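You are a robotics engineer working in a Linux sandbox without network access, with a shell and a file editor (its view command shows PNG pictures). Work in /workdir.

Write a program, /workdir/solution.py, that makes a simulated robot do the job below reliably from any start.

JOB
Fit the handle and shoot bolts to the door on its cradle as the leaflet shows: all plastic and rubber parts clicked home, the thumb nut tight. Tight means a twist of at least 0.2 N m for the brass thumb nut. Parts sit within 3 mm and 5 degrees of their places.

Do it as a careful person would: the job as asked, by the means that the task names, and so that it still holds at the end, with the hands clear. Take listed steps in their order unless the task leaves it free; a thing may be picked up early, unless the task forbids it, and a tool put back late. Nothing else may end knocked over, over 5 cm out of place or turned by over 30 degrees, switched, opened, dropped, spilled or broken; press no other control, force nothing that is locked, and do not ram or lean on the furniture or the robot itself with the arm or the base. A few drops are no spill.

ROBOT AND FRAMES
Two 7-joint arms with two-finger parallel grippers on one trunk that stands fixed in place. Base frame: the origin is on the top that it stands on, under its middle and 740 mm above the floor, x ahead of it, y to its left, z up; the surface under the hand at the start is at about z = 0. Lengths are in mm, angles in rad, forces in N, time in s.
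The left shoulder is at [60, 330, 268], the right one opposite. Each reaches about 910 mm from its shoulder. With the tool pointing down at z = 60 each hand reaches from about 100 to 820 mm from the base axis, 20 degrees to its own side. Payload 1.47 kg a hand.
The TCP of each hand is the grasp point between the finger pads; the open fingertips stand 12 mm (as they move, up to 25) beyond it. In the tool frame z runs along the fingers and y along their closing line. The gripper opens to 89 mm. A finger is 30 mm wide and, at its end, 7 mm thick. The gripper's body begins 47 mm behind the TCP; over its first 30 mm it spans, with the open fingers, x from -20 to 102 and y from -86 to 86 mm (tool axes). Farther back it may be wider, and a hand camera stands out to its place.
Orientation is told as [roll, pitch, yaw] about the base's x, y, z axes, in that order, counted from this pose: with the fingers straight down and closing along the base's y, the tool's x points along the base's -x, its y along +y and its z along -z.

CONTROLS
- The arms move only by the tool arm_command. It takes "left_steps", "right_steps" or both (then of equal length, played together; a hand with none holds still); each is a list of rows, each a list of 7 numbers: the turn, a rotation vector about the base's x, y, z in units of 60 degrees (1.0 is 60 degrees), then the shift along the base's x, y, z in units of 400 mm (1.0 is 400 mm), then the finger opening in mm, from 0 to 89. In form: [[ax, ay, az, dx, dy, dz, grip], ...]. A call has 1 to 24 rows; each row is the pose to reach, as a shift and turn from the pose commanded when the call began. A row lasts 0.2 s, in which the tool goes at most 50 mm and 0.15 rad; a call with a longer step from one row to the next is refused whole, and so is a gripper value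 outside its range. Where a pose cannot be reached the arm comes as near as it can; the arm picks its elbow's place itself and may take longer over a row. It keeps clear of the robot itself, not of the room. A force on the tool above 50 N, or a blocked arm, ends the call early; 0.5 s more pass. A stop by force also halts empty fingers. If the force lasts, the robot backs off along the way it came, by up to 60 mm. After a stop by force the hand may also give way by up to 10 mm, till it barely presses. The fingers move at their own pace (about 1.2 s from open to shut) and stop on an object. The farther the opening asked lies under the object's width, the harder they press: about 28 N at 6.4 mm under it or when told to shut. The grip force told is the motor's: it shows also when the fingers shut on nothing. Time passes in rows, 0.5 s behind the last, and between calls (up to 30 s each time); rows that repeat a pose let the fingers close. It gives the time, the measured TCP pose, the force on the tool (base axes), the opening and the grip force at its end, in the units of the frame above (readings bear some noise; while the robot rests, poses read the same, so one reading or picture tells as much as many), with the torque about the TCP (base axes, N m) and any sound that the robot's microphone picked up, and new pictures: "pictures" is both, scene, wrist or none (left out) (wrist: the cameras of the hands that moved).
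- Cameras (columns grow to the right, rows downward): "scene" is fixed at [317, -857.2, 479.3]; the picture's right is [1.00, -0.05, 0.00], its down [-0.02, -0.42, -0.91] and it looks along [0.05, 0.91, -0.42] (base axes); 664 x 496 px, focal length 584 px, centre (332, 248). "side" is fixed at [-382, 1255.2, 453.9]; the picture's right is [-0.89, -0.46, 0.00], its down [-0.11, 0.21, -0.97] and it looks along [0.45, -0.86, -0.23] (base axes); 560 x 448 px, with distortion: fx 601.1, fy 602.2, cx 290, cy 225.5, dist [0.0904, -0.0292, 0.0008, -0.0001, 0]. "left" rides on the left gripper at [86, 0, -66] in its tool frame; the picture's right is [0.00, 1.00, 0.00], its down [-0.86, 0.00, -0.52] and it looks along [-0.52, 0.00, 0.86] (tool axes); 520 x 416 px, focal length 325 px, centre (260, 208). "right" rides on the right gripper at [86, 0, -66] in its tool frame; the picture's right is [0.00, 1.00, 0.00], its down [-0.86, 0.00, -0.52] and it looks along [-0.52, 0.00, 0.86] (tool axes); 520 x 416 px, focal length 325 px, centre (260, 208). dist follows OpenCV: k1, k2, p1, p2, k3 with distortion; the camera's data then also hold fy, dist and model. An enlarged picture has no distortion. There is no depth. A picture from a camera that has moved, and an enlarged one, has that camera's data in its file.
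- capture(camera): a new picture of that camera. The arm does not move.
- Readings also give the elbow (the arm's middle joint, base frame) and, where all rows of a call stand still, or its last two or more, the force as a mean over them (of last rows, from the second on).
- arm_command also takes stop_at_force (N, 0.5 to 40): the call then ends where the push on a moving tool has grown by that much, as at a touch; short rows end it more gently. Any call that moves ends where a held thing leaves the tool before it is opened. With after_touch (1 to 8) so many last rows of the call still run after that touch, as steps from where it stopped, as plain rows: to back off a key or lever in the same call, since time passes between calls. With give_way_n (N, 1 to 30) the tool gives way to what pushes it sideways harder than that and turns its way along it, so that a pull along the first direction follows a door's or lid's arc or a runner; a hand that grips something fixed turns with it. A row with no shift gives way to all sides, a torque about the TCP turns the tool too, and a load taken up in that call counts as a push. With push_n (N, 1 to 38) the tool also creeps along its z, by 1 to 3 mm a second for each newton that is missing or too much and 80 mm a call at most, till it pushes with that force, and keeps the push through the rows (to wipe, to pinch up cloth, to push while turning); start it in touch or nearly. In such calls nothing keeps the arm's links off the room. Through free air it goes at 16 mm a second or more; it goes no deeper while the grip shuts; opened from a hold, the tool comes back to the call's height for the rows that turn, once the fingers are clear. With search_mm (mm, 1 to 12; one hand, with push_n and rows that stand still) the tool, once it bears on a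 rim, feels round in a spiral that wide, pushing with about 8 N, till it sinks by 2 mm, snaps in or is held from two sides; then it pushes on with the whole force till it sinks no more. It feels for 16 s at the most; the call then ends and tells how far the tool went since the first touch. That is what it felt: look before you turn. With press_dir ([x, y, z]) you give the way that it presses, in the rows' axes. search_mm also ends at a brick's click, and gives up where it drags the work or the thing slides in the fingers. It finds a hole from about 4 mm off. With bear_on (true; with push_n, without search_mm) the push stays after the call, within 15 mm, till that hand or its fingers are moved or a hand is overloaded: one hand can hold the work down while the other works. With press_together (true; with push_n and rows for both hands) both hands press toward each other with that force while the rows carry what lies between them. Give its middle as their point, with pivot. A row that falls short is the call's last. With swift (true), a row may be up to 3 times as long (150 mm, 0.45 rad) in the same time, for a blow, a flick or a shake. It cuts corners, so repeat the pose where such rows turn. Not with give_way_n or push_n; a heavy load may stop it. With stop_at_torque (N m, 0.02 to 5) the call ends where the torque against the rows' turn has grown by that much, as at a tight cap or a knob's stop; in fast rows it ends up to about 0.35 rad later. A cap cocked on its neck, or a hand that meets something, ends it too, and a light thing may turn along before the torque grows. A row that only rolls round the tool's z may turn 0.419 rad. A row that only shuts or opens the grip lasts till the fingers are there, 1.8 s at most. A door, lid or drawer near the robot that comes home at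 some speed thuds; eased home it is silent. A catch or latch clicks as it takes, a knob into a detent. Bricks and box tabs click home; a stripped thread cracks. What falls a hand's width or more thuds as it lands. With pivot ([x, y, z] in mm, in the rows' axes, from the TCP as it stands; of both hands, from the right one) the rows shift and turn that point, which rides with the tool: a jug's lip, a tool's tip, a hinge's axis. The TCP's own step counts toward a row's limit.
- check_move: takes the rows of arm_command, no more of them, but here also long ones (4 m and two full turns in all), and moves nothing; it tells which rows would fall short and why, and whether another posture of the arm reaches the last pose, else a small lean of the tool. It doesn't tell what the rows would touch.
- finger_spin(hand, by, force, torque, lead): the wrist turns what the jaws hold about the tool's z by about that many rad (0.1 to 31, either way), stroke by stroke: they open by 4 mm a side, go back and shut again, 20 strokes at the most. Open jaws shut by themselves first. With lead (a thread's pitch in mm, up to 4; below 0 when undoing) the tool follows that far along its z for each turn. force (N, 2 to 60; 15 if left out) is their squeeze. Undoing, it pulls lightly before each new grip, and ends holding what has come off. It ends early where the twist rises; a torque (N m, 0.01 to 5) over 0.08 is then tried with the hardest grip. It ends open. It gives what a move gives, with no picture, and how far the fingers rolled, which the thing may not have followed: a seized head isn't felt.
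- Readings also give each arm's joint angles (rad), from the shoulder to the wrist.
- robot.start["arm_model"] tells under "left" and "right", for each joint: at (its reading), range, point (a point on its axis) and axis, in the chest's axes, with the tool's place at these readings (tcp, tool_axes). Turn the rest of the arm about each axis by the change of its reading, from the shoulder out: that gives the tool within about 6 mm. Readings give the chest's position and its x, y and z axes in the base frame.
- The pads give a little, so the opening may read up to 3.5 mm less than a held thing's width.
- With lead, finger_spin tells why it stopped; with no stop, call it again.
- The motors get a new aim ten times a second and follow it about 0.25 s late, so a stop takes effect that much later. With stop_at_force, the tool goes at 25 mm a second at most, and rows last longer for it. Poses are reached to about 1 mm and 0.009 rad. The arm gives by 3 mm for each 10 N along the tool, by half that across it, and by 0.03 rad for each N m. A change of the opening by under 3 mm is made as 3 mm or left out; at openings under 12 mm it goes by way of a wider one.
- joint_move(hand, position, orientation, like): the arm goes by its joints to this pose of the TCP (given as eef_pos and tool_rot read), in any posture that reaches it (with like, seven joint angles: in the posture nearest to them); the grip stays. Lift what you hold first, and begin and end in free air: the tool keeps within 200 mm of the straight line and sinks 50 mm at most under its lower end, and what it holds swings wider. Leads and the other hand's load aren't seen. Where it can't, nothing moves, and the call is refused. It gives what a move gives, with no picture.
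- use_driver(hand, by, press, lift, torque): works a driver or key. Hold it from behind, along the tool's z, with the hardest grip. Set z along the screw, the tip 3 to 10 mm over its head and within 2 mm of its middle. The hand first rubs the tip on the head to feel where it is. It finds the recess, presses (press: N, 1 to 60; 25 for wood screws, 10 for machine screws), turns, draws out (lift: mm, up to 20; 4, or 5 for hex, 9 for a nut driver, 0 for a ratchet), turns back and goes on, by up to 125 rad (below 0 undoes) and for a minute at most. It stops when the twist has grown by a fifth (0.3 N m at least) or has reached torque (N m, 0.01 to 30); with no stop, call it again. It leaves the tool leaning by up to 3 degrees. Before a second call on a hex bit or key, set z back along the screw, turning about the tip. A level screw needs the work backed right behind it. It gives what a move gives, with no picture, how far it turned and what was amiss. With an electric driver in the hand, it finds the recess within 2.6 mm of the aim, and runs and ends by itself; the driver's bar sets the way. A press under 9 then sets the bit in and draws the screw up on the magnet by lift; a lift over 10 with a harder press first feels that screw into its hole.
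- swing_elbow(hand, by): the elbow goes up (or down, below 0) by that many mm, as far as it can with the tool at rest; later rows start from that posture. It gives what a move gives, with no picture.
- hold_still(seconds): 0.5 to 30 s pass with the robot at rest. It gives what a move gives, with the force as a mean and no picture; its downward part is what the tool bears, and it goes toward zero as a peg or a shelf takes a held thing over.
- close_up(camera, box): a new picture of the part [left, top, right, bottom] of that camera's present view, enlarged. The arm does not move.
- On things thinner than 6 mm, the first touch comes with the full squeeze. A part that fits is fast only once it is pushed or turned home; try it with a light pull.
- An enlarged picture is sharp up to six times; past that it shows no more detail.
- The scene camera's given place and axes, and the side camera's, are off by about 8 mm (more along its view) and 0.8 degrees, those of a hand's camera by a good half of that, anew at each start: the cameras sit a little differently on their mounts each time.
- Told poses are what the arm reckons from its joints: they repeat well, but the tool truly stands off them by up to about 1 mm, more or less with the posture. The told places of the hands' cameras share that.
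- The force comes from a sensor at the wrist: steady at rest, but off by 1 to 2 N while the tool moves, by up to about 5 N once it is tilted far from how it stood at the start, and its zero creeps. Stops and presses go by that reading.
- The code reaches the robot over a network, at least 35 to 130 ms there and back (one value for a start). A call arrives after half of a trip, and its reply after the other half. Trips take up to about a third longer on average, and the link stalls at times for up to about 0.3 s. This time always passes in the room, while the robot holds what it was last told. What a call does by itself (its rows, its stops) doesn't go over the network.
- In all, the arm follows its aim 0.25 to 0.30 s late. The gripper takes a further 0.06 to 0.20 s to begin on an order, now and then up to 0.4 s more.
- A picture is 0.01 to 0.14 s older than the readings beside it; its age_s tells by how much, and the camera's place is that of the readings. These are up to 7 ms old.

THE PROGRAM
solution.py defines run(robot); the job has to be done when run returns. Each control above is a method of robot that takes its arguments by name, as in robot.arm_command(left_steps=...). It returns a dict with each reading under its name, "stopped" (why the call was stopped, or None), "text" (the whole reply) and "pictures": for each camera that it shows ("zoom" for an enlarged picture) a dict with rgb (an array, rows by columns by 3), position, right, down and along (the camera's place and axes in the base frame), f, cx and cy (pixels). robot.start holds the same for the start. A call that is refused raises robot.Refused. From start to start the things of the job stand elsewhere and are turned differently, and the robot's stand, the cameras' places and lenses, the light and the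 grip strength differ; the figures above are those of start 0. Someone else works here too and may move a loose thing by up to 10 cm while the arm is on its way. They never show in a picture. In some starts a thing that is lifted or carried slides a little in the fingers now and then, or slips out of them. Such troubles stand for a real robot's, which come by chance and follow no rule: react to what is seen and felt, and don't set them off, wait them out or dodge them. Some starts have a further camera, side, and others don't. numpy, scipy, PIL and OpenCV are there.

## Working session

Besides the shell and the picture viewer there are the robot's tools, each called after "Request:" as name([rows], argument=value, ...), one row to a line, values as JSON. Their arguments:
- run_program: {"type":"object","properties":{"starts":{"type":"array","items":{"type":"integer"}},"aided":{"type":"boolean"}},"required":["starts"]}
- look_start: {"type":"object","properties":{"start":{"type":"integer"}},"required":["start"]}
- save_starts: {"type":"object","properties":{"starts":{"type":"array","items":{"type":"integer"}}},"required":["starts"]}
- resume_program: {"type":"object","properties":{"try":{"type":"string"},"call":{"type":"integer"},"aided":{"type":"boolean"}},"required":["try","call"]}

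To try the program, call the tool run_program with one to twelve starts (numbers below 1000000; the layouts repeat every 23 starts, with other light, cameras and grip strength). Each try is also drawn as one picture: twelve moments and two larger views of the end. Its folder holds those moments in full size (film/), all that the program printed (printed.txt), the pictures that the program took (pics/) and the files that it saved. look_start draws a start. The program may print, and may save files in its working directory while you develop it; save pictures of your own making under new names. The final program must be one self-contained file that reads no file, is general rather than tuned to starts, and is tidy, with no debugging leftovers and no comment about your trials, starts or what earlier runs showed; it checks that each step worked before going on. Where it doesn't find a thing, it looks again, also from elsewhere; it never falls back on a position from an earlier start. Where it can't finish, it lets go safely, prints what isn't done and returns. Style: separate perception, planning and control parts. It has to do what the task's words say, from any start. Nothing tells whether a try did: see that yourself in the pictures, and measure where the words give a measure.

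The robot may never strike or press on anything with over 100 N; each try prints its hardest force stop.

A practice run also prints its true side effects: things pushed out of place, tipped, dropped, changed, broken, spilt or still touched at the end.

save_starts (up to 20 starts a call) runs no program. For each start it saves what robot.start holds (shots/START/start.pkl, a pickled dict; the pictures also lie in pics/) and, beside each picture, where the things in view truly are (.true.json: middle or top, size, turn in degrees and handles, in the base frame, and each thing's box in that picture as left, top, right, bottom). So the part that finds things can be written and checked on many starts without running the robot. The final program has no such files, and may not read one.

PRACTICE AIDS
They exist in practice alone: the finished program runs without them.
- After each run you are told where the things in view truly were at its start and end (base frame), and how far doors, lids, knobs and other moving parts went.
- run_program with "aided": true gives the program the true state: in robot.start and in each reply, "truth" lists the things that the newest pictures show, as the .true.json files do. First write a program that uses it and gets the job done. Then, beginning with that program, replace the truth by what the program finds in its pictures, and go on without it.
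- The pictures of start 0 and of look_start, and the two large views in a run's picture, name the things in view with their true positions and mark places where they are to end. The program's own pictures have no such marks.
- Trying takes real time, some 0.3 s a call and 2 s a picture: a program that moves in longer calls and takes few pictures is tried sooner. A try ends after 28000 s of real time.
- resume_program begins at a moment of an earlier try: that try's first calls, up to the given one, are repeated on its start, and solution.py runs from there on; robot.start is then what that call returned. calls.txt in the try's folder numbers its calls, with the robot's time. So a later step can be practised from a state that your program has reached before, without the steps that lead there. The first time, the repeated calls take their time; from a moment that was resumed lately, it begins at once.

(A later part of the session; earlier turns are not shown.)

```bash
cd /workdir && wc -l src/*.py && cat src/70_job.py
```

```text
   267 src/10_geometry.py
   294 src/20_shapes.py
   225 src/30_fit.py
   324 src/35_bench.py
    79 src/40_kinematics.py
   429 src/45_planner.py
   190 src/60_control.py
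   690 src/70_job.py
  2498 total
# ======================================================================================
# The job
# ======================================================================================

class Stuck(Exception):
    """A step cannot be finished."""


class Worker:
    """Looks around the bench and moves parts on it."""

    def __init__(self, robot):
        self.rig, self.bench = Rig(robot), Bench()
        self.hands = self.rig.hands
        self.failed = []  # hands and tool poses that led to trouble
        self.board_moved = False
        self.load = None  # the hand, the part, its pose in the tool frame and its width

    def planner(self, *without):
        return Planner(self.bench, self.hands, without, self.failed)

    def others(self, part, *more):
        return self.bench.solids([part, *more]).near(part.middle, part.kind.radius + 150)

    # ---------------------------------------------------------------- getting about

    def go(self, hand, target, alone=True):
        """Takes a hand to a pose in free air, with the other one out of its way."""
        if alone:
            self.park(self.hands[1 - hand.side])
        if self.load and self.load[0] is hand:
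            _, part, held, _ = self.load
            way = self.planner(part).way(hand, target, apply(held, part.shape.points[::4]))
        else:
            way = self.planner().way(hand, target)
        if way is None:
            raise Trouble(f"there is no free way for the {hand.name} hand")
        hand.follow(*way)

    def park(self, hand):
        if not hand.parked:
            self.go(hand, self.planner().parking(hand), alone=False)
            hand.parked = True

    def face(self, point, reach, pitch, part=None, hands=None, **wishes):
        """Brings a camera to where it sees a point from so far off, and gives its hand."""
        for _ in range(3):
            choice = self.planner(part).viewpoint(hands or self.hands, np.array(point, float), reach, pitch, **wishes)
            if choice is None:
                break
            try:
                self.go(*choice)
                return choice[0]
            except Trouble:
                self.failed.append(choice)
        raise Trouble(f"no camera can be brought to see {np.round(point)}")

    # ---------------------------------------------------------------- looking

    def sweep(self, points, height, heading=0.0):
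        """Views straight down on some points, as far as they can be reached."""
        views = []
        for point in points:
            try:
                hand = self.face(point, height, 0.55, heading=heading)
                views.append(hand.overview())
            except Trouble as trouble:
                print(trouble)
        return views

    def calibrate(self, hand, door):
        """Finds how the hand's camera sits, from views of the door from several sides. Gives the door's pose."""
        for _ in range(3):
            middle, sightings, views = door[:3, 3] * (1, 1, 0), [], []
            towards = (hand.kinematics.shoulder - middle) * (1, 1, 0)
            point = middle + unit(towards) * np.clip(np.linalg.norm(towards) - 550, 0, 110)
            while len(sightings) < 4 and len(views) < 6:
                views.append(self.face(point, 330, 0.25, hands=[hand], unlike=views).look(point, 600))
                found = find_door(views[-1], middle, 130, 130)
                if found.score > 0.38 and found.seen > 150:
                    sightings.append((views[-1], found.pose))
            if len(sightings) >= 3:
                hand.correction, door, spread = mount_correction(sightings)
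                if spread < 1.6:
                    return door
        raise Stuck(f"the {hand.name} camera could not be calibrated")

    def explore(self):
        """Finds the door, calibrates the cameras on it, and maps the bench around it."""
        bench = self.bench
        for hand in self.hands:
            self.park(hand)
        views = []
        for y, heading in ((-150, 0), (200, 0), (-500, 0), (0, PI), (-350, PI), (450, 0), (-750, 0)):
            views += self.sweep([(350, y, 0)], 520, heading)
            found = find_door(views[-1], (440, y, 0), 200, 400) if views else Fit(None, 0, 0)
            if found.score > 0.38 and found.seen > 200:
                break
        else:
            raise Stuck("the door was not found")
        door = found.pose
        for hand in self.hands[::-1]:
            hand.jaws(0)
            door = self.calibrate(hand, door)
            own = [y for y in door[1, 3] + np.array([50, -210, -470, 310]) if (y > 40) == (hand.side == 0)]
            views += self.sweep([(330, y, 0) for y in own if abs(y - views[0].eye[1]) > 60], 520)
        for view in views:
            view.pose = view.told @ min(self.hands, key=lambda hand: hand.name != view.camera).correction
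        bench.door = bench.add(DOOR, door)
        for attempt in range(3):
            found = find_flat(CRADLE, views, (280, door[1, 3], 0), 110, 150, (-0.05, 0, 0.05), bench.door.solids)
            if found.score > 0.3:
                break
            views += self.sweep([(250, door[1, 3] + 200 * attempt - 100, 0)], 420, PI)
        else:
            raise Stuck("the cradle was not found")
        bench.cradle = bench.add(CRADLE, found.pose)
        bench.find_fixtures(views)
        bench.scan(views, KINDS)

    def see_board(self):
        """Looks again where the kit board lies, if it may have been dragged."""
        board, moved, self.board_moved = self.bench.board, self.board_moved, False
        if moved:
            views = self.sweep([board.middle], 340)
            yaws = yaw_of(board.pose) + np.array([-0.06, 0, 0.06])
            found = find_flat(BOARD, views, board.middle, 24, 24, yaws, self.bench.solids([board]), cell=2.0)
            if found.score > 0.3:
                board.pose = found.pose

    def searches(self, kind):
        """Looks for a kind of part in ever more thorough ways, pausing after each."""
        x, y, _ = self.bench.cradle.pose[:3, 3]
        for height, heading, xs, ys, thorough in (
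                (520, PI, [350], (40, -220, -480, 300), False),
                (280, 0, [x], (-110, 110), True),
                (360, PI / 2, [170, 480], (-450, -230, -10, 210, 400), True),
                (360, -PI / 2, [120, 340, 560], (-520, -310, -100, 110, 320), True)):
            for point in itertools.product(xs, np.add(ys, y), [0]):
                self.bench.scan(self.sweep([point], height, heading), [kind], thorough)
                yield

    def inspect(self, part):
        """Looks at a part from close by and notes its pose; tells whether it is there."""
        kind, middle, others = part.kind, part.middle, self.others(part)
        reach, width, radius = 190 + kind.radius, 2 * kind.radius + 60, min(kind.radius, 25)
        headings = [wrap(yaw_of(part.pose) + PI / 2, PI) + a for a in (0, PI)] if kind is BOLT else [None, None]
        hand = self.face(middle, reach, 0.25, part, radius=radius, heading=headings[0])
        views = [hand.look(middle, width)]
        found = pose_from_one(kind, part.pose, views[0], others)
        doubtful = part.failures or (kind is BOLT and middle[2] > CRADLE_TOP)
        if doubtful or found.score * outline_share(kind, found.pose, views[0], others) < 0.5:
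            hints = [found.pose, part.pose] if found.score > 0.45 else [part.pose, found.pose]
            hand = self.face(middle, reach, 0.1, part, radius=radius, unlike=views, heading=headings[1])
            views.append(hand.look(middle, width))
            found = pose_from_two(kind, hints, views, others)
            share = np.mean([outline_share(kind, found.pose, view, others) for view in views])
            if found.score * max(share, 0.55) < 0.3 or share < 0.22 or found.seen < 70:
                self.bench.dismiss(part)
                self.bench.scan([hand.overview()], [kind])
                return False
        part.pose, part.views, part.score = found.pose, views, 1.0
        self.bench.drop_doubles(part)
        return True

    def find(self, kind, near):
        """A loose part of a kind, seen from close by. One that is near a point comes first."""
        searches = self.searches(kind)
        for _ in range(60):
            parts = self.bench.loose([kind])
            if parts:
                part = min(parts, key=lambda p: (np.linalg.norm(p.middle - near) > 30, p.failures // 2, not p.views))
                if part.views or self.inspect(part):
                    return part
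            elif next(searches, "none left") == "none left":
                break
        raise Stuck(f"no {kind.name} was found")

    # ---------------------------------------------------------------- handling

    def check_load(self):
        hand, part, held, width = self.load
        part.pose = hand.pose @ held
        if not hand.holds(width):
            raise Trouble(f"the fingers don't hold the {part.kind.name} as they should")

    def pick(self, part, grip):
        """Takes a part and lifts it a little. Tells False if a light pull shows that it is fast."""
        hand, kind = grip.hand, part.kind
        self.go(hand, shifted(grip.tool, HEADROOM * Z))
        hand.jaws(grip.opening)
        view, part.views = hand.look(part.middle, 2 * kind.radius + 40), []
        found = fit(kind.shape, grip.part, [view], RESTING, (4, 2, 1, 0.5), self.others(part))
        if found.score < 0.35 or kind.misfit(found.pose, grip.part) > 4:
            raise Trouble(f"the {kind.name} is not where it was seen")
        held = inverse(grip.tool) @ grip.part
        tool = found.pose @ inverse(held)
        closing = tool[:3, 1]
        if abs(closing[2]) > 0.15:
            hand.move(shifted(tool, 15 * unit(Z - closing[2] * closing)), stride=5, stop_at_force=5)
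        hand.move(tool, stride=5, stop_at_force=5)
        if distance(hand.pose, tool) > 2.5:
            raise Trouble(f"the fingers met something on their way to the {kind.name}")
        hand.jaws(0)
        if not hand.holds(grip.width):
            hand.jaws(grip.opening)
            raise Trouble(f"the fingers did not shut on the {kind.name} as they should")
        offset = apply(inverse(hand.pose), tool[:3, 3]) * (1, 0, 1)
        self.load = hand, part, shifted(held, offset), grip.width
        if self.bench.door.solids.clearance(part.middle[None])[0] < 40 and part.middle[2] > CRADLE_TOP:
            for _ in range(3):
                hand.move(shifted(tool, 9 * Z), stride=2, stop_at_force=4)
                if hand.pose[2, 3] > tool[2, 3] + 4:
                    break
            else:
                self.let_go(grip.opening)
                return False
        hand.rise(30)
        self.check_load()
        return True

    def let_go(self, opening):
        hand, part, held, _ = self.load
        part.pose, self.load = hand.pose @ held, None
        hand.jaws(opening)
        hand.rise(HEADROOM)

    def hover(self, grip, berths):
        """Carries the load over its berth and looks how it sits in the fingers.

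        Where it has slid, another way to place it is planned. Gives the grip and the view.
        """
        hand, part, held, width = self.load
        planner = self.planner(part)
        for _ in range(4):
            below = planner.coarse.room_at([grip.part], part.shape.points[::4])[0, 0]
            self.go(hand, shifted(grip.tool, (max(-below, 0) + 24) * Z))
            self.check_load()
            view = hand.look((part.middle + apply(grip.part, part.kind.middle)) / 2, 2 * part.kind.radius + 70)
            found = pose_in_hand(part.kind, part.pose, hand.pose, view)
            slid = part.kind.misfit(found.pose, part.pose) > part.kind.tolerance
            held = inverse(hand.pose) @ found.pose
            self.load = hand, part, held, width
            self.check_load()
            if not slid:
                return grip, view
            grip = (planner.placement(hand, part.kind, held, width, [grip.berth])
                    or planner.placement(hand, part.kind, held, width, berths)
                    or planner.placement_aside(hand, part, held, width))
            if grip is None:
                break
        raise Trouble(f"the {part.kind.name} has slid in the fingers")

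    def seat_in_sight(self, part, seat, anchor, views):
        """A part's seat as some views show it. A shoot bolt's tip is aimed at its notch in the door's wall."""
        seen = seat_as_seen(seat, anchor, views, self.others(part, anchor) + part.solids)
        if part.kind is not BOLT:
            return seen
        door = self.bench.door
        notch = seat_as_seen(seat @ at(180), door, views, self.others(part, door) + part.solids)
        return pose(align(seen[:3, 0], (notch - seen)[:3, 3]) @ seen[:3, :3], seen[:3, 3])

    def lower(self, hand, target, grip):
        """Lowers the load till it is home or nearly. Where it catches, the hand yields, then feels for the hole."""
        part, anchor = self.load[1], grip.berth.anchor

        def height():
            return hand.pose[2, 3] - target[2, 3]

        def sink(to):
            return hand.move(shifted(target, to * Z), stride=4.5, stop_at_force=3)

        top, bottom = height(), -min(grip.berth.release + 1, grip.room - 0.3)
        hand.move(shifted(target, (top - 11) * Z))
        stopped = sink(top - 20) or sink(bottom)
        if anchor is None or not stopped or height() < 0.6:
            return True
        self.board_moved |= anchor is self.bench.board
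        steady = anchor is not self.bench.board and part.kind is not WASHER
        for push in [{"push_n": 6, "give_way_n": 1.5}] + [{"push_n": 8, "search_mm": 3}] * 2 * steady:
            hand.bear_down(4, **push)
            hand.change_push(-max(hand.force[2], 0))
            self.check_load()
            if height() > 1.6:
                hand.move(shifted(hand.pose, (bottom - height()) * Z), stride=4.5, stop_at_force=3)
            if height() < 1.6 or distance(hand.pose, shifted(target, height() * Z)) > 6:
                break
        return height() < 1.6

    def place(self, grip, berths=()):
        """Puts the load down at a berth, lets go and looks whether it is there."""
        hand, part = self.load[:2]
        for nearer in (0.0, 1.4, -1.4):
            grip, view = self.hover(grip, berths)
            berth, seat = grip.berth, grip.part
            if berth.anchor:
                seat = self.seat_in_sight(part, seat, berth.anchor, [view])
            held = self.load[2]
            if not part.kind.folds:
                seat = pose(align((grip.tool @ held)[:3, 2], seat[:3, 2]) @ (grip.tool @ held)[:3, :3], seat[:3, 3])
            target = shifted(seat @ inverse(held), nearer * unit(np.cross(grip.tool[:3, 1], Z)))
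< truncated lines 312-391 >
..., or by pushing it."""
        if part.failures == 1:
            part.views = []
            return
        places = np.array([part.middle] + [apply(seat.pose, part.kind.middle) for seat in seats[:1]])
        spans = {other: np.linalg.norm(places - other.middle, axis=1).min() - other.kind.radius
                 for other in self.bench.loose() if other is not part and other.failures < 2}
        other = min(spans, key=spans.get, default=None)
        near = other is not None and spans[other] < 70
        if near and (other.views or self.inspect(other)):
            if self.planner(other).journey(other)[1]:
                self.carry(other)
                other.failures += 1
                return
            other.failures += 2
        if not self.shove(part) and not (near and self.shove(other)):
            part.views = []
            raise Trouble(f"no way was found to take the {part.kind.name}")


class Fitter(Worker):
    """Does the leaflet's steps."""

    CARE = 10.0

    def attempts(self, count, what):
        for _ in range(count):
            yield
        raise Stuck(f"{what} failed again and again")

    def seat(self, x, y, z, release, anchor, perch=0.0, yaw=0.0):
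        """A berth given in the frame of the door."""
        return Berth(self.bench.door.pose @ at(x, y, z, yaw), release, self.CARE, anchor, perch)

    def seat_under(self, part, berth):
        """A berth's pose as the views of a part show it, if they show the part at home or perched there."""
        kind = part.kind
        if np.linalg.norm(part.middle - apply(berth.pose, kind.middle)) > 15:
            return None
        seat = self.seat_in_sight(part, berth.pose, berth.anchor, part.views)
        sight = part.middle - part.views[0].eye  # a single view doesn't tell how far off the part is
        for height in (0, berth.perch):
            rise = np.clip(apply(seat, kind.middle)[2] + height - part.middle[2], -2.5, 2.5) * (len(part.views) == 1)
            if kind.misfit(shifted(part.pose, rise * sight / sight[2]), shifted(seat, height * Z)) < kind.tolerance:
                return seat
        return None

    def fit_part(self, kind, seats, fasten):
        """Brings a part to the first of some seats and makes it fast there; gives the seat that it has filled."""
        self.rig.clicks, tries = 0, 0
        for _ in self.attempts(24, f"fitting a {kind.name}"):
            try:
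                part, fast = self.find(kind, apply(seats[0].pose, kind.middle)), False
                berth = min(seats, key=lambda berth: distance(berth.pose, part.pose))
                seat = self.seat_under(part, berth)
                if seat is None or berth is not seats[0] or tries >= 2:
                    self.rig.clicks, tries = 0, 0
                    fast = not self.carry(part, seats) and seat is not None
                    if not fast:
                        continue
                tries += 1
                if fasten is None or fasten(part, berth._replace(pose=seat)) or (fast and kind is not NUT):
                    part.loose, part.pose = False, part.pose if kind is CRANK else kind.twin(seat, part.pose)
                    return berth
                part.views = []
            except Trouble as trouble:
                print(trouble)

    def fit_parts(self, kind, seats, fasten=None):
        """Fills some seats in their order. Those that are still free can hold a part while it is gripped anew."""
        while seats:
            filled = self.fit_part(kind, seats, fasten)
            seats = [berth for berth in seats if berth is not filled]

    def bring_tips(self, part, point, gap, opening, leans):
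        """Brings the fingertips over a point of a seated part. Gives the hand and the pose that touches it."""
        choice = self.planner(part).touch(point, gap, opening - gap, leans)
        if choice is None:
            raise Trouble(f"the fingers can't get at the {part.kind.name}")
        hand, tool = choice
        try:
            self.go(hand, shifted(tool, HEADROOM * Z))
        except Trouble:
            self.failed.append(choice)
            raise
        hand.jaws(opening)
        return choice

    def press(self, part, berth):
        """Presses a part home with the fingertips; tells whether it clicked."""
        point = apply(berth.pose, part.shape.solids.corners[:, 2].max() * Z)
        gap = 15.0 if part.kind is BUSH else 0.0
        hand, tool = self.bring_tips(part, point, gap, gap, np.radians((0,) if gap else (0, 8, -8, 16, -16)))
        hand.move(shifted(tool, (berth.perch + 3.5) * Z), stride=5, stop_at_force=5)
        if distance(hand.pose, tool) < berth.perch + 6:
            for push in (13, 25, 37):
                hand.bear_down(6, push_n=push, give_way_n=2)
                if self.rig.clicks > 0:
                    break
            else:
                hand.change_push(43 - max(hand.force[2], 35))
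            hand.change_push(-max(hand.force[2], 0))
        hand.rise(HEADROOM)
        if self.rig.clicks < 1:
            self.failed.append((hand, tool))
        return self.rig.clicks > 0

    def tighten(self, nut, berth):
        """Runs the nut down the stud; tells whether it then resists a twist of over 0.2 N m."""
        lowest = berth.pose[2, 3] + 4
        hand, tool = self.bring_tips(nut, np.r_[nut.pose[:2, 3], max(nut.pose[2, 3] + 4, lowest)], 24.8, 38.0, [0.0])
        hand.reach(tool, stride=5, stop_at_force=5)
        twist = 0.0
        for _ in range(7):
            reply = self.rig.call("finger_spin", hand=hand.name, by=31, force=20, torque=0.27, lead=1)
            hand.opening = hand.gap
            hand.move(shifted(hand.pose, max(lowest + fingertip(24.8) - hand.pose[2, 3], 0) * Z))
            if reply["stopped"] and "twist" in reply["stopped"]:
                twist = self.try_twist(hand)
                if twist > 0.215:
                    break
        hand.rise(60)
        view = hand.look(apply(berth.pose, NUT.middle), 70)
        seat = seat_as_seen(berth.pose, self.bench.fitted(CRANK)[0], [view], self.others(nut, *self.bench.fitted(CRANK)))
        found = fit(NUT.shape, seat, [view], (0.01, 0.01, 0.01, 0.3, 0.3, 4), (4, 2, 1, 0.5), self.others(nut))
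        nut.pose = found.pose
        print(f"the thumb nut resists {twist:.2f} N m, {found.pose[2, 3] - seat[2, 3]:.1f} mm above its seat")
        return twist > 0.215 and found.pose[2, 3] - seat[2, 3] < 3

    def try_twist(self, hand):
        """Turns the nut on with the hardest grip, and gives the largest twist that it resisted."""
        opening, twists = hand.opening, []
        hand.jaws(0)
        rest = hand.twist
        for _ in range(4):
            self.rig.play({hand: [hand.pose @ at(yaw=0.012 * k) for k in (1, 2, 2)]})
            twists.append(abs(hand.twist - rest))
            if twists[-1] > 0.25:
                break
        hand.jaws(opening)
        return max(twists)

    # ---------------------------------------------------------------- the door

    def clear_cradle(self):
        """Moves aside the loose parts that lie on the cradle or in the door, or close to where the door is held."""
        bench = self.bench
        bench.scan(self.sweep([bench.cradle.pose[:3, 3]], 400), SMALL_KINDS)
        for _ in self.attempts(20, "clearing the cradle"):
            parts = [part for part in bench.loose() for thing in (bench.cradle, bench.door)
                     if np.all(np.abs(apply(inverse(thing.pose), part.middle)[:2]) < (76, 196))]
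            if not parts:
                return
            try:
                if parts[0].views or self.inspect(parts[0]):
                    self.carry(parts[0])
            except Trouble as trouble:
                print(trouble)

    def see_door(self):
        """The door's pose, from above its last known place."""
        bench, door = self.bench, self.bench.door
        others = bench.solids([door])
        for heading in (0, PI, PI / 2):
            views = self.sweep([door.pose[:3, 3]], 420, heading)
            poses = [door.pose, bench.cradle.pose @ at(z=CRADLE_TOP)]
            poses += [find_door(view, door.pose[:3, 3], 130, 130).pose for view in views]
            found = best_fit(DOOR, poses, views, (0.05, 0.05, 0.05, 6, 6, 3), (6, 3, 1.5, 0.8), others)
            if found.score > 0.36 and found.seen > 200:
                return found.pose
        raise Stuck("the door is lost from sight")

    def move_both(self, grips, door, **options):
        return self.rig.move({hand: door @ grip for hand, grip in grips.items()}, **options)

    def set_jaws(self, opening):
        for hand in self.hands:
            hand.opening = opening
        self.rig.play({hand: [hand.pose] for hand in self.hands})

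    def holds_door(self):
        return all(0.7 < hand.gap < 5 for hand in self.hands)

    def carry_door(self, seat):
        """Lifts the door with both hands and lowers it over the spindle."""
        door = self.bench.door
        grips = self.planner(door).door_grips(door.pose, seat)
        if grips is None:
            raise Trouble("no way was found to hold the door")
        order = sorted(self.hands, key=lambda hand: hand.parked)
        for hand in order:
            self.go(hand, shifted(door.pose @ grips[hand], 60 * Z), alone=False)
        self.set_jaws(18)
        targets = {}
        for hand in self.hands:
            found = fit(DOOR, door.pose, [hand.look(apply(hand.pose, (0, 0, 70)), 300)],
                        (0.003, 0.003, 0.01, 3, 3, 0.5), (4, 2, 1, 0.5), self.bench.solids([door]))
            if found.score < 0.3 or distance(found.pose @ grips[hand], door.pose @ grips[hand]) > 5:
                raise Trouble("the door is not where it was seen")
            targets[hand] = shifted(door.pose @ grips[hand], (found.pose @ grips[hand] - door.pose @ grips[hand])[:3, 3])
        try:
            if self.rig.move(targets, stride=5, stop_at_force=6):
                raise Trouble("the fingers met something on their way to the door")
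            self.set_jaws(0)
            grips = {hand: inverse(door.pose) @ hand.pose for hand in self.hands}
            for waypoint in (shifted(door.pose, 12 * Z), shifted(door.pose, (112 - door.pose[2, 3]) * Z),
                             shifted(seat, 60 * Z)):
                if not self.holds_door() or self.move_both(grips, waypoint, stride=25):
                    raise Trouble("the door is not held as it should be")
                door.pose = waypoint
            views = [hand.look(apply(hand.pose, (0, 0, 30)), 300) for hand in self.hands]
            found = fit(DOOR, door.pose, views, (0.02, 0.02, 0.02, 3, 3, 3), (6, 3, 1.5, 0.8))
            if found.score > 0.35 and np.abs(apply(found.pose, DOOR.points) - apply(door.pose, DOOR.points)).max() > 2.5:
                grips = {hand: inverse(found.pose) @ hand.pose for hand in self.hands}
                self.move_both(grips, door.pose, stride=10)
            for _ in range(2):
                self.move_both(grips, shifted(seat, -1.0 * Z), stride=4.5, stop_at_force=8)
            door.pose = seat
        except Trouble:
            if any(hand.gap < 5 for hand in self.hands):
                self.rig.move({hand: shifted(hand.pose, (30 - hand.pose[2, 3]) * Z) for hand in self.hands},
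                              stride=5, stop_at_force=6)
            raise
        finally:
            self.set_jaws(18)
            self.rig.move({hand: shifted(hand.pose, 70 * Z) for hand in self.hands}, stride=30)

    def lay_door(self):
        door, seat = self.bench.door, self.bench.cradle.pose @ at(z=CRADLE_TOP)
        self.clear_cradle()
        for _ in self.attempts(6, "laying the door on the cradle"):
            door.pose = self.see_door()
            if np.abs(apply(door.pose, DOOR.points) - apply(seat, DOOR.points)).max() < 3.5:
                door.pose = seat
                return
            try:
                self.carry_door(seat)
            except Trouble as trouble:
                print(trouble)

    # ---------------------------------------------------------------- the steps

    def steps(self):
        """The leaflet's steps in their order, each with what does it."""
        bench = self.bench

        def last(kind):
            return bench.fitted(kind)[-1]

        def hub(kind):
            return apply(inverse(bench.door.pose), last(kind).pose[:3, 3])[:2]

        def pin(side):
            crank = CRANK.twin(last(CRANK).pose, bench.door.pose)
            return apply(inverse(bench.door.pose) @ crank, (20 * side, 0, 0))[:2]

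        def handle():
            seat = bench.cradle.pose @ at(SPINDLE_X, 0, CRADLE_FLOOR, -PI / 2)
            self.clear_cradle()
            self.fit_parts(HANDLE, [Berth(seat, 0.5, self.CARE, bench.cradle)])

        def bolts():
            for side in (-1, 1):
                x, y = pin(side)
                yaw = np.arctan2(-180 * side - y, SPINDLE_X + 20 * side - x)
                self.fit_parts(BOLT, [self.seat(x, y, BOSS_TOP, 4, last(CRANK), yaw=yaw)])

        def lay(kind, z, release, anchor):
            self.fit_parts(kind, [self.seat(*hub(anchor), z, release, last(anchor))])

        def click(kind, places, z, anchor):
            self.fit_parts(kind, [self.seat(*place, z, 2.5, anchor, perch=1.7) for place in places], self.press)

        def nut():
            self.fit_parts(NUT, [self.seat(*hub(CRANK), 33, 6.5, last(CRANK), perch=6)], self.tighten)

        return [("look at the bench", self.explore),
                ("put the handle into its nest", handle),
                ("lay the door on the cradle", self.lay_door),
                ("click the bush home", lambda: click(BUSH, [hub(HANDLE)], 6, last(HANDLE))),
                ("put the crank on the spindle", lambda: lay(CRANK, 14, 0.5, HANDLE)),
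                ("put the shoot bolts on their pins", bolts),
                ("click the clips home", lambda: click(CLIP, [pin(-1), pin(1)], 22, last(CRANK))),
                ("click the bolt guides home", lambda: click(GUIDE, GUIDE_BOSSES, BOSS_TOP, bench.door)),
                ("put the washer on", lambda: lay(WASHER, 30, 1, CRANK)),
                ("tighten the thumb nut", nut),
                ("click the buffers home", lambda: click(BUFFER, BUFFER_BOSSES, 12, bench.door))]

    def work(self):
        """Does the steps; gives those that are not done."""
        steps = self.steps()
        try:
            while steps:
                steps[0][1]()
                print("done:", steps.pop(0)[0])
        except (Stuck, Trouble) as trouble:
            print(trouble)
        for hand in self.hands:
            try:
                if self.load and self.load[0] is hand:
                    self.recover(hand)
                self.park(hand)
            except Trouble as trouble:
                print(trouble)
        return [name for name, _ in steps]


def run(robot):
    undone = Fitter(robot).work()
    print("NOT DONE: " + "; ".join(undone) if undone else "All steps are done.")
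```

```bash
cd /workdir && sed -n 305,395p src/70_job.py; cat src/60_control.py
```

```text
        else:
            raise Trouble(f"the {part.kind.name} did not go into its place")
        self.let_go(grip.opening)
        lying = shifted(seat, (berth.perch - berth.release) * Z)
        view = hand.look(apply(lying, part.kind.middle), 2 * part.kind.radius + 50)
        found = fit(part.shape, lying, [view], (0.02, 0.02, 0.1, 2, 2, 0.5), (2.5, 1.2, 0.6), self.others(part))
        part.pose, part.failures = lying, 0
        if found.score > 0.42 and part.kind.misfit(found.pose, lying) < 5:
            part.pose, part.views = found.pose, [view] * (part.kind is not BOLT)

    def carry(self, part, seats=()):
        """Takes a part one stage towards the first of some seats, or aside. Tells False if it proves to be fast."""
        self.see_board()
        planner = self.planner(part)
        _, first, second = planner.journey(part, seats)
        if first is None or part.failures % 4 == 3:
            part.failures += 1
            self.make_room(part, seats)
            return True
        grip = first
        try:
            if not self.pick(part, first):
                return False
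            grip = second
            self.place(second, [*seats, *planner.stands(part.kind)])
        except Trouble:
            self.failed.append((grip.hand, grip.tool))
            part.failures += 1
            self.recover(grip.hand)
            raise
        return True

    def recover(self, hand):
        """Frees a hand after trouble, setting down what it holds on a free spot."""
        hand.rise(30)
        if not self.load:
            return
        _, part, held, _ = self.load
        part.pose = hand.pose @ held
        if hand.gap < 1.5:
            self.load = None
            part.pose = shifted(part.pose, (self.others(part).level_under(part.middle) + 8 - part.middle[2]) * Z)
            return
        for _ in range(3):
            grip = self.planner(part).placement_aside(hand, part, held, hand.gap + 2)
            try:
                if grip:
                    self.go(hand, shifted(grip.tool, 40 * Z))
                break
            except Trouble:
                self.failed.append((hand, grip.tool))
        hand.move(shifted(hand.pose, -hand.pose[2, 3] * Z), stride=5, stop_at_force=3)
        self.let_go(min(hand.gap + 12, 89))

    def shove(self, part):
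        """Pushes a part to where it lies more freely; tells whether there was a way to."""
        choice = self.planner(part).shove(part)
        if choice is None:
            return False
        hand, tool, shift = choice
        try:
            self.go(hand, shifted(tool, HEADROOM * Z))
            hand.jaws(0)
            hand.reach(tool, stride=5, stop_at_force=5)
            hand.move(shifted(tool, shift + 3 * unit(shift)), stride=5, stop_at_force=6)
            part.pose = shifted(part.pose, (hand.pose - tool)[:3, 3] * (1, 1, 0))
            hand.move(shifted(hand.pose, -3 * unit(shift)))
        except Trouble:
            self.failed.append((hand, tool))
            raise
        finally:
            part.views = []
            hand.rise(HEADROOM)
        return True

    def make_room(self, part, seats):
        """Helps a part that can't be taken: by moving aside a loose part near it or its goal, or by pushing it."""
        if part.failures == 1:
            part.views = []
            return
        places = np.array([part.middle] + [apply(seat.pose, part.kind.middle) for seat in seats[:1]])
        spans = {other: np.linalg.norm(places - other.middle, axis=1).min() - other.kind.radius
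                 for other in self.bench.loose() if other is not part and other.failures < 2}
        other = min(spans, key=spans.get, default=None)
        near = other is not None and spans[other] < 70
        if near and (other.views or self.inspect(other)):
            if self.planner(other).journey(other)[1]:
                self.carry(other)
                other.failures += 1
                return
            other.failures += 2
# ======================================================================================
# Control
# ======================================================================================

class Trouble(Exception):
    """A step did not go as planned."""


class Rig:
    """The robot, with its newest readings."""

    def __init__(self, robot):
        self.robot, self.readings = robot, robot.start
        self.hands = [Hand(self, side, name) for side, name in enumerate(("left", "right"))]
        self.clicks = 0  # those that were heard, less those that were heard coming undone

    def call(self, control, **arguments):
        try:
            self.readings = getattr(self.robot, control)(**arguments)
        except self.robot.Refused as refusal:
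            raise Trouble(f"{control} was refused: {refusal}") from None
        heard = str(self.readings.get("heard"))
        self.clicks += heard.count("snap") + heard.count("click") - heard.count("pop")
        return self.readings

    def play(self, paths, **options):
        """Runs rows that take each hand through its poses; tells why they were stopped."""
        steps = {hand.name + "_steps": hand.rows(path) for hand, path in paths.items()}
        reply = self.call("arm_command", **steps, **options)
        return reply["stopped"] or next((why for what, why in reply.items() if "out of reach" in what), None)

    def move(self, targets, stride=45.0, rest=0, **options):
        """Takes hands straight to their targets, by so many mm a row, and rests for some rows."""
        steps = {hand: difference(target, hand.pose) for hand, target in targets.items()}
        count = int(np.ceil(max(max(np.linalg.norm(s[:3]) / 0.14, np.linalg.norm(s[3:]) / stride, 1)
                                for s in steps.values())))
        calls = int(np.ceil(count / (24 - rest)))
        count = int(np.ceil(count / calls))
        shares = np.minimum(np.arange(1, count + rest + 1) / count, 1) / calls
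        for _ in range(calls):
            paths = {hand: [moved(hand.pose, step * share) for share in shares] for hand, step in steps.items()}
            stopped = self.play(paths, **options)
            if stopped:
                return stopped
        return None


class Hand:
    """One arm with its gripper and its camera."""

    def __init__(self, rig, side, name):
        self.rig, self.side, self.name = rig, side, name
        start = rig.readings
        chest = pose(np.array(start["chest axes"]).T, start["chest position"])
        self.kinematics = Kinematics(start["arm_model"][name], chest)
        self.opening = min(self.gap, 89.0)
        self.lens = View(start["pictures"][name], name)
        self.mount = inverse(self.pose) @ self.lens.told
        self.correction = np.eye(4)
        self.parked = False

    def _reading(self, key):
        return self.rig.readings[f"{self.name}_{key}"]

    @property
    def pose(self):
        return pose(Rotation.from_euler("xyz", self._reading("tool_rot")).as_matrix() @ TOOL_DOWN,
                    self._reading("eef_pos"))

    @property
    def joints(self):
        return np.array(self._reading("joint angles"))

    @property
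    def gap(self):
        return self._reading("finger_gap")

    @property
    def force(self):
        return np.array(self._reading("force"))

    @property
    def twist(self):
        return float(self.pose[:3, 2] @ self._reading("wrist_torque"))

    def holds(self, width):
        return max(width - 6, 1.5) < self.gap < width + 2.5

    def rows(self, path):
        scale = np.repeat([PI / 3, 400.0], 3)
        return [[*map(float, difference(T, self.pose) / scale), float(self.opening)] for T in path]

    def move(self, target, **options):
        return self.rig.move({self: target}, **options)

    def reach(self, target, **options):
        """A straight move that has to arrive, or else is taken back."""
        start = self.pose
        if distance(start, target) > 1.5:
            stopped = self.move(target, **options)
            if distance(self.pose, target) > 3:
                self.move(start, stride=30)
                raise Trouble(f"the {self.name} hand did not get there: {stopped}")

    def rise(self, height):
        """Goes straight up, and on where only a change of its load has stopped it."""
        top = shifted(self.pose, height * Z)
        if "left the tool" in (self.move(top, stride=30) or ""):
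            self.move(top, stride=30)

    def jaws(self, opening):
        if abs(opening - self.opening) > 2:
            self.opening = opening
            self.rig.play({self: [self.pose]})

    def bear_down(self, rows, **options):
        """Pushes straight down for some rows."""
        return self.rig.play({self: [self.pose] * rows}, press_dir=[0, 0, -1], **options)

    def change_push(self, newtons):
        """Presses down so much harder, or less, making up for how the arm yields: upward and outward."""
        outward = unit((self.pose[:3, 3] - self.kinematics.shoulder) * (1, 1, 0))
        self.move(shifted(self.pose, -newtons * (0.25 * outward + 0.5 * Z)), stride=7 if newtons < 0 else 2)

    def _swing(self, target, joints):
        orientation = Rotation.from_matrix(target[:3, :3] @ TOOL_DOWN).as_euler("xyz")
        stopped = self.rig.call("joint_move", hand=self.name, position=target[:3, 3].tolist(),
                                orientation=orientation.tolist(), like=joints.tolist())["stopped"]
        if stopped:
            raise Trouble(f"the {self.name} arm was stopped: {stopped}")

    def lead(self, tools):
        """Takes the tool through a line of poses that lie close together."""
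        path = [self.pose]
        for T in tools:
            step = difference(T, path[-1])
            count = int(max(np.linalg.norm(step[:3]) / 0.12, np.linalg.norm(step[3:]) / 40)) + 1
            path += [moved(path[-1], step * (k + 1) / count) for k in range(count)]
        for k in range(1, len(path), 18):
            rows = path[k:k + 18]
            stopped = self.rig.play({self: rows})
            if distance(self.pose, rows[-1]) > 5:
                reached = int(np.argmin([distance(self.pose, T) for T in path]))
                for T in path[max(reached - 4, 0):max(reached, 1)][::-1]:
                    self.move(T)
                raise Trouble(f"the {self.name} arm was stopped: {stopped}")

    def follow(self, outward, joints, inward):
        """Takes a planned way. Where the arm won't go by its joints, the tool is led along the same path."""
        self.parked = False
        for T in outward:
            self.reach(T)
        tools = [*self.kinematics.chain(joints)[0][:-1], inward[0]]
        span = np.abs(joints[-1] - joints[0])
        ends = np.linspace(0, len(joints) - 1, int(max(span[0] / 1.1, span[4] / 1.6)) + 2).round().astype(int)
        for first, last in zip(ends, ends[1:]):
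            try:
                self._swing(tools[last], joints[last])
            except Trouble:
                if distance(self.pose, tools[first]) > 20:
                    raise
                self.lead(tools[first + 1:last + 1])
        for T in inward:
            self.reach(T)

    def _close_up(self, corner, size):
        box = [*map(float, corner), *map(float, np.minimum(corner + size, self.lens.size))]
        return self.rig.robot.close_up(camera=self.name, box=box)["pictures"]["zoom"]

    def _view(self, picture):
        return View(picture, self.name, self.correction, finger_solids(self.gap).placed(self.pose))

    def look(self, point, width):
        """An enlarged view that shows so many mm around a point."""
        self.lens.pose = self.pose @ self.mount @ self.correction
        size = self.lens.size * np.clip(width / self.lens.pixel_size(point) / self.lens.size[1], 1 / 6, 1)
        corner = np.clip(self.lens.project(point) - size / 2, 0, self.lens.size - size)
        return self._view(self._close_up(corner, size))

    def overview(self):
        """The camera's whole view, put together from four enlarged tiles of matched brightness."""
        size = self.lens.size / 2
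        pictures = [self._close_up(size * corner, size) for corner in ((0, 0), (1, 0), (0, 1), (1, 1))]
        a, b, c, d = (picture["rgb"].astype(np.float32) + 1 for picture in pictures)
        b *= np.median(a[:, -1] / b[:, 0], axis=0)
        c *= np.median(a[-1] / c[0], axis=0)
        d *= np.median(b[-1] / d[0], axis=0)
        return self._view(dict(pictures[0], rgb=np.vstack([np.hstack([a, b]), np.hstack([c, d])])))
```

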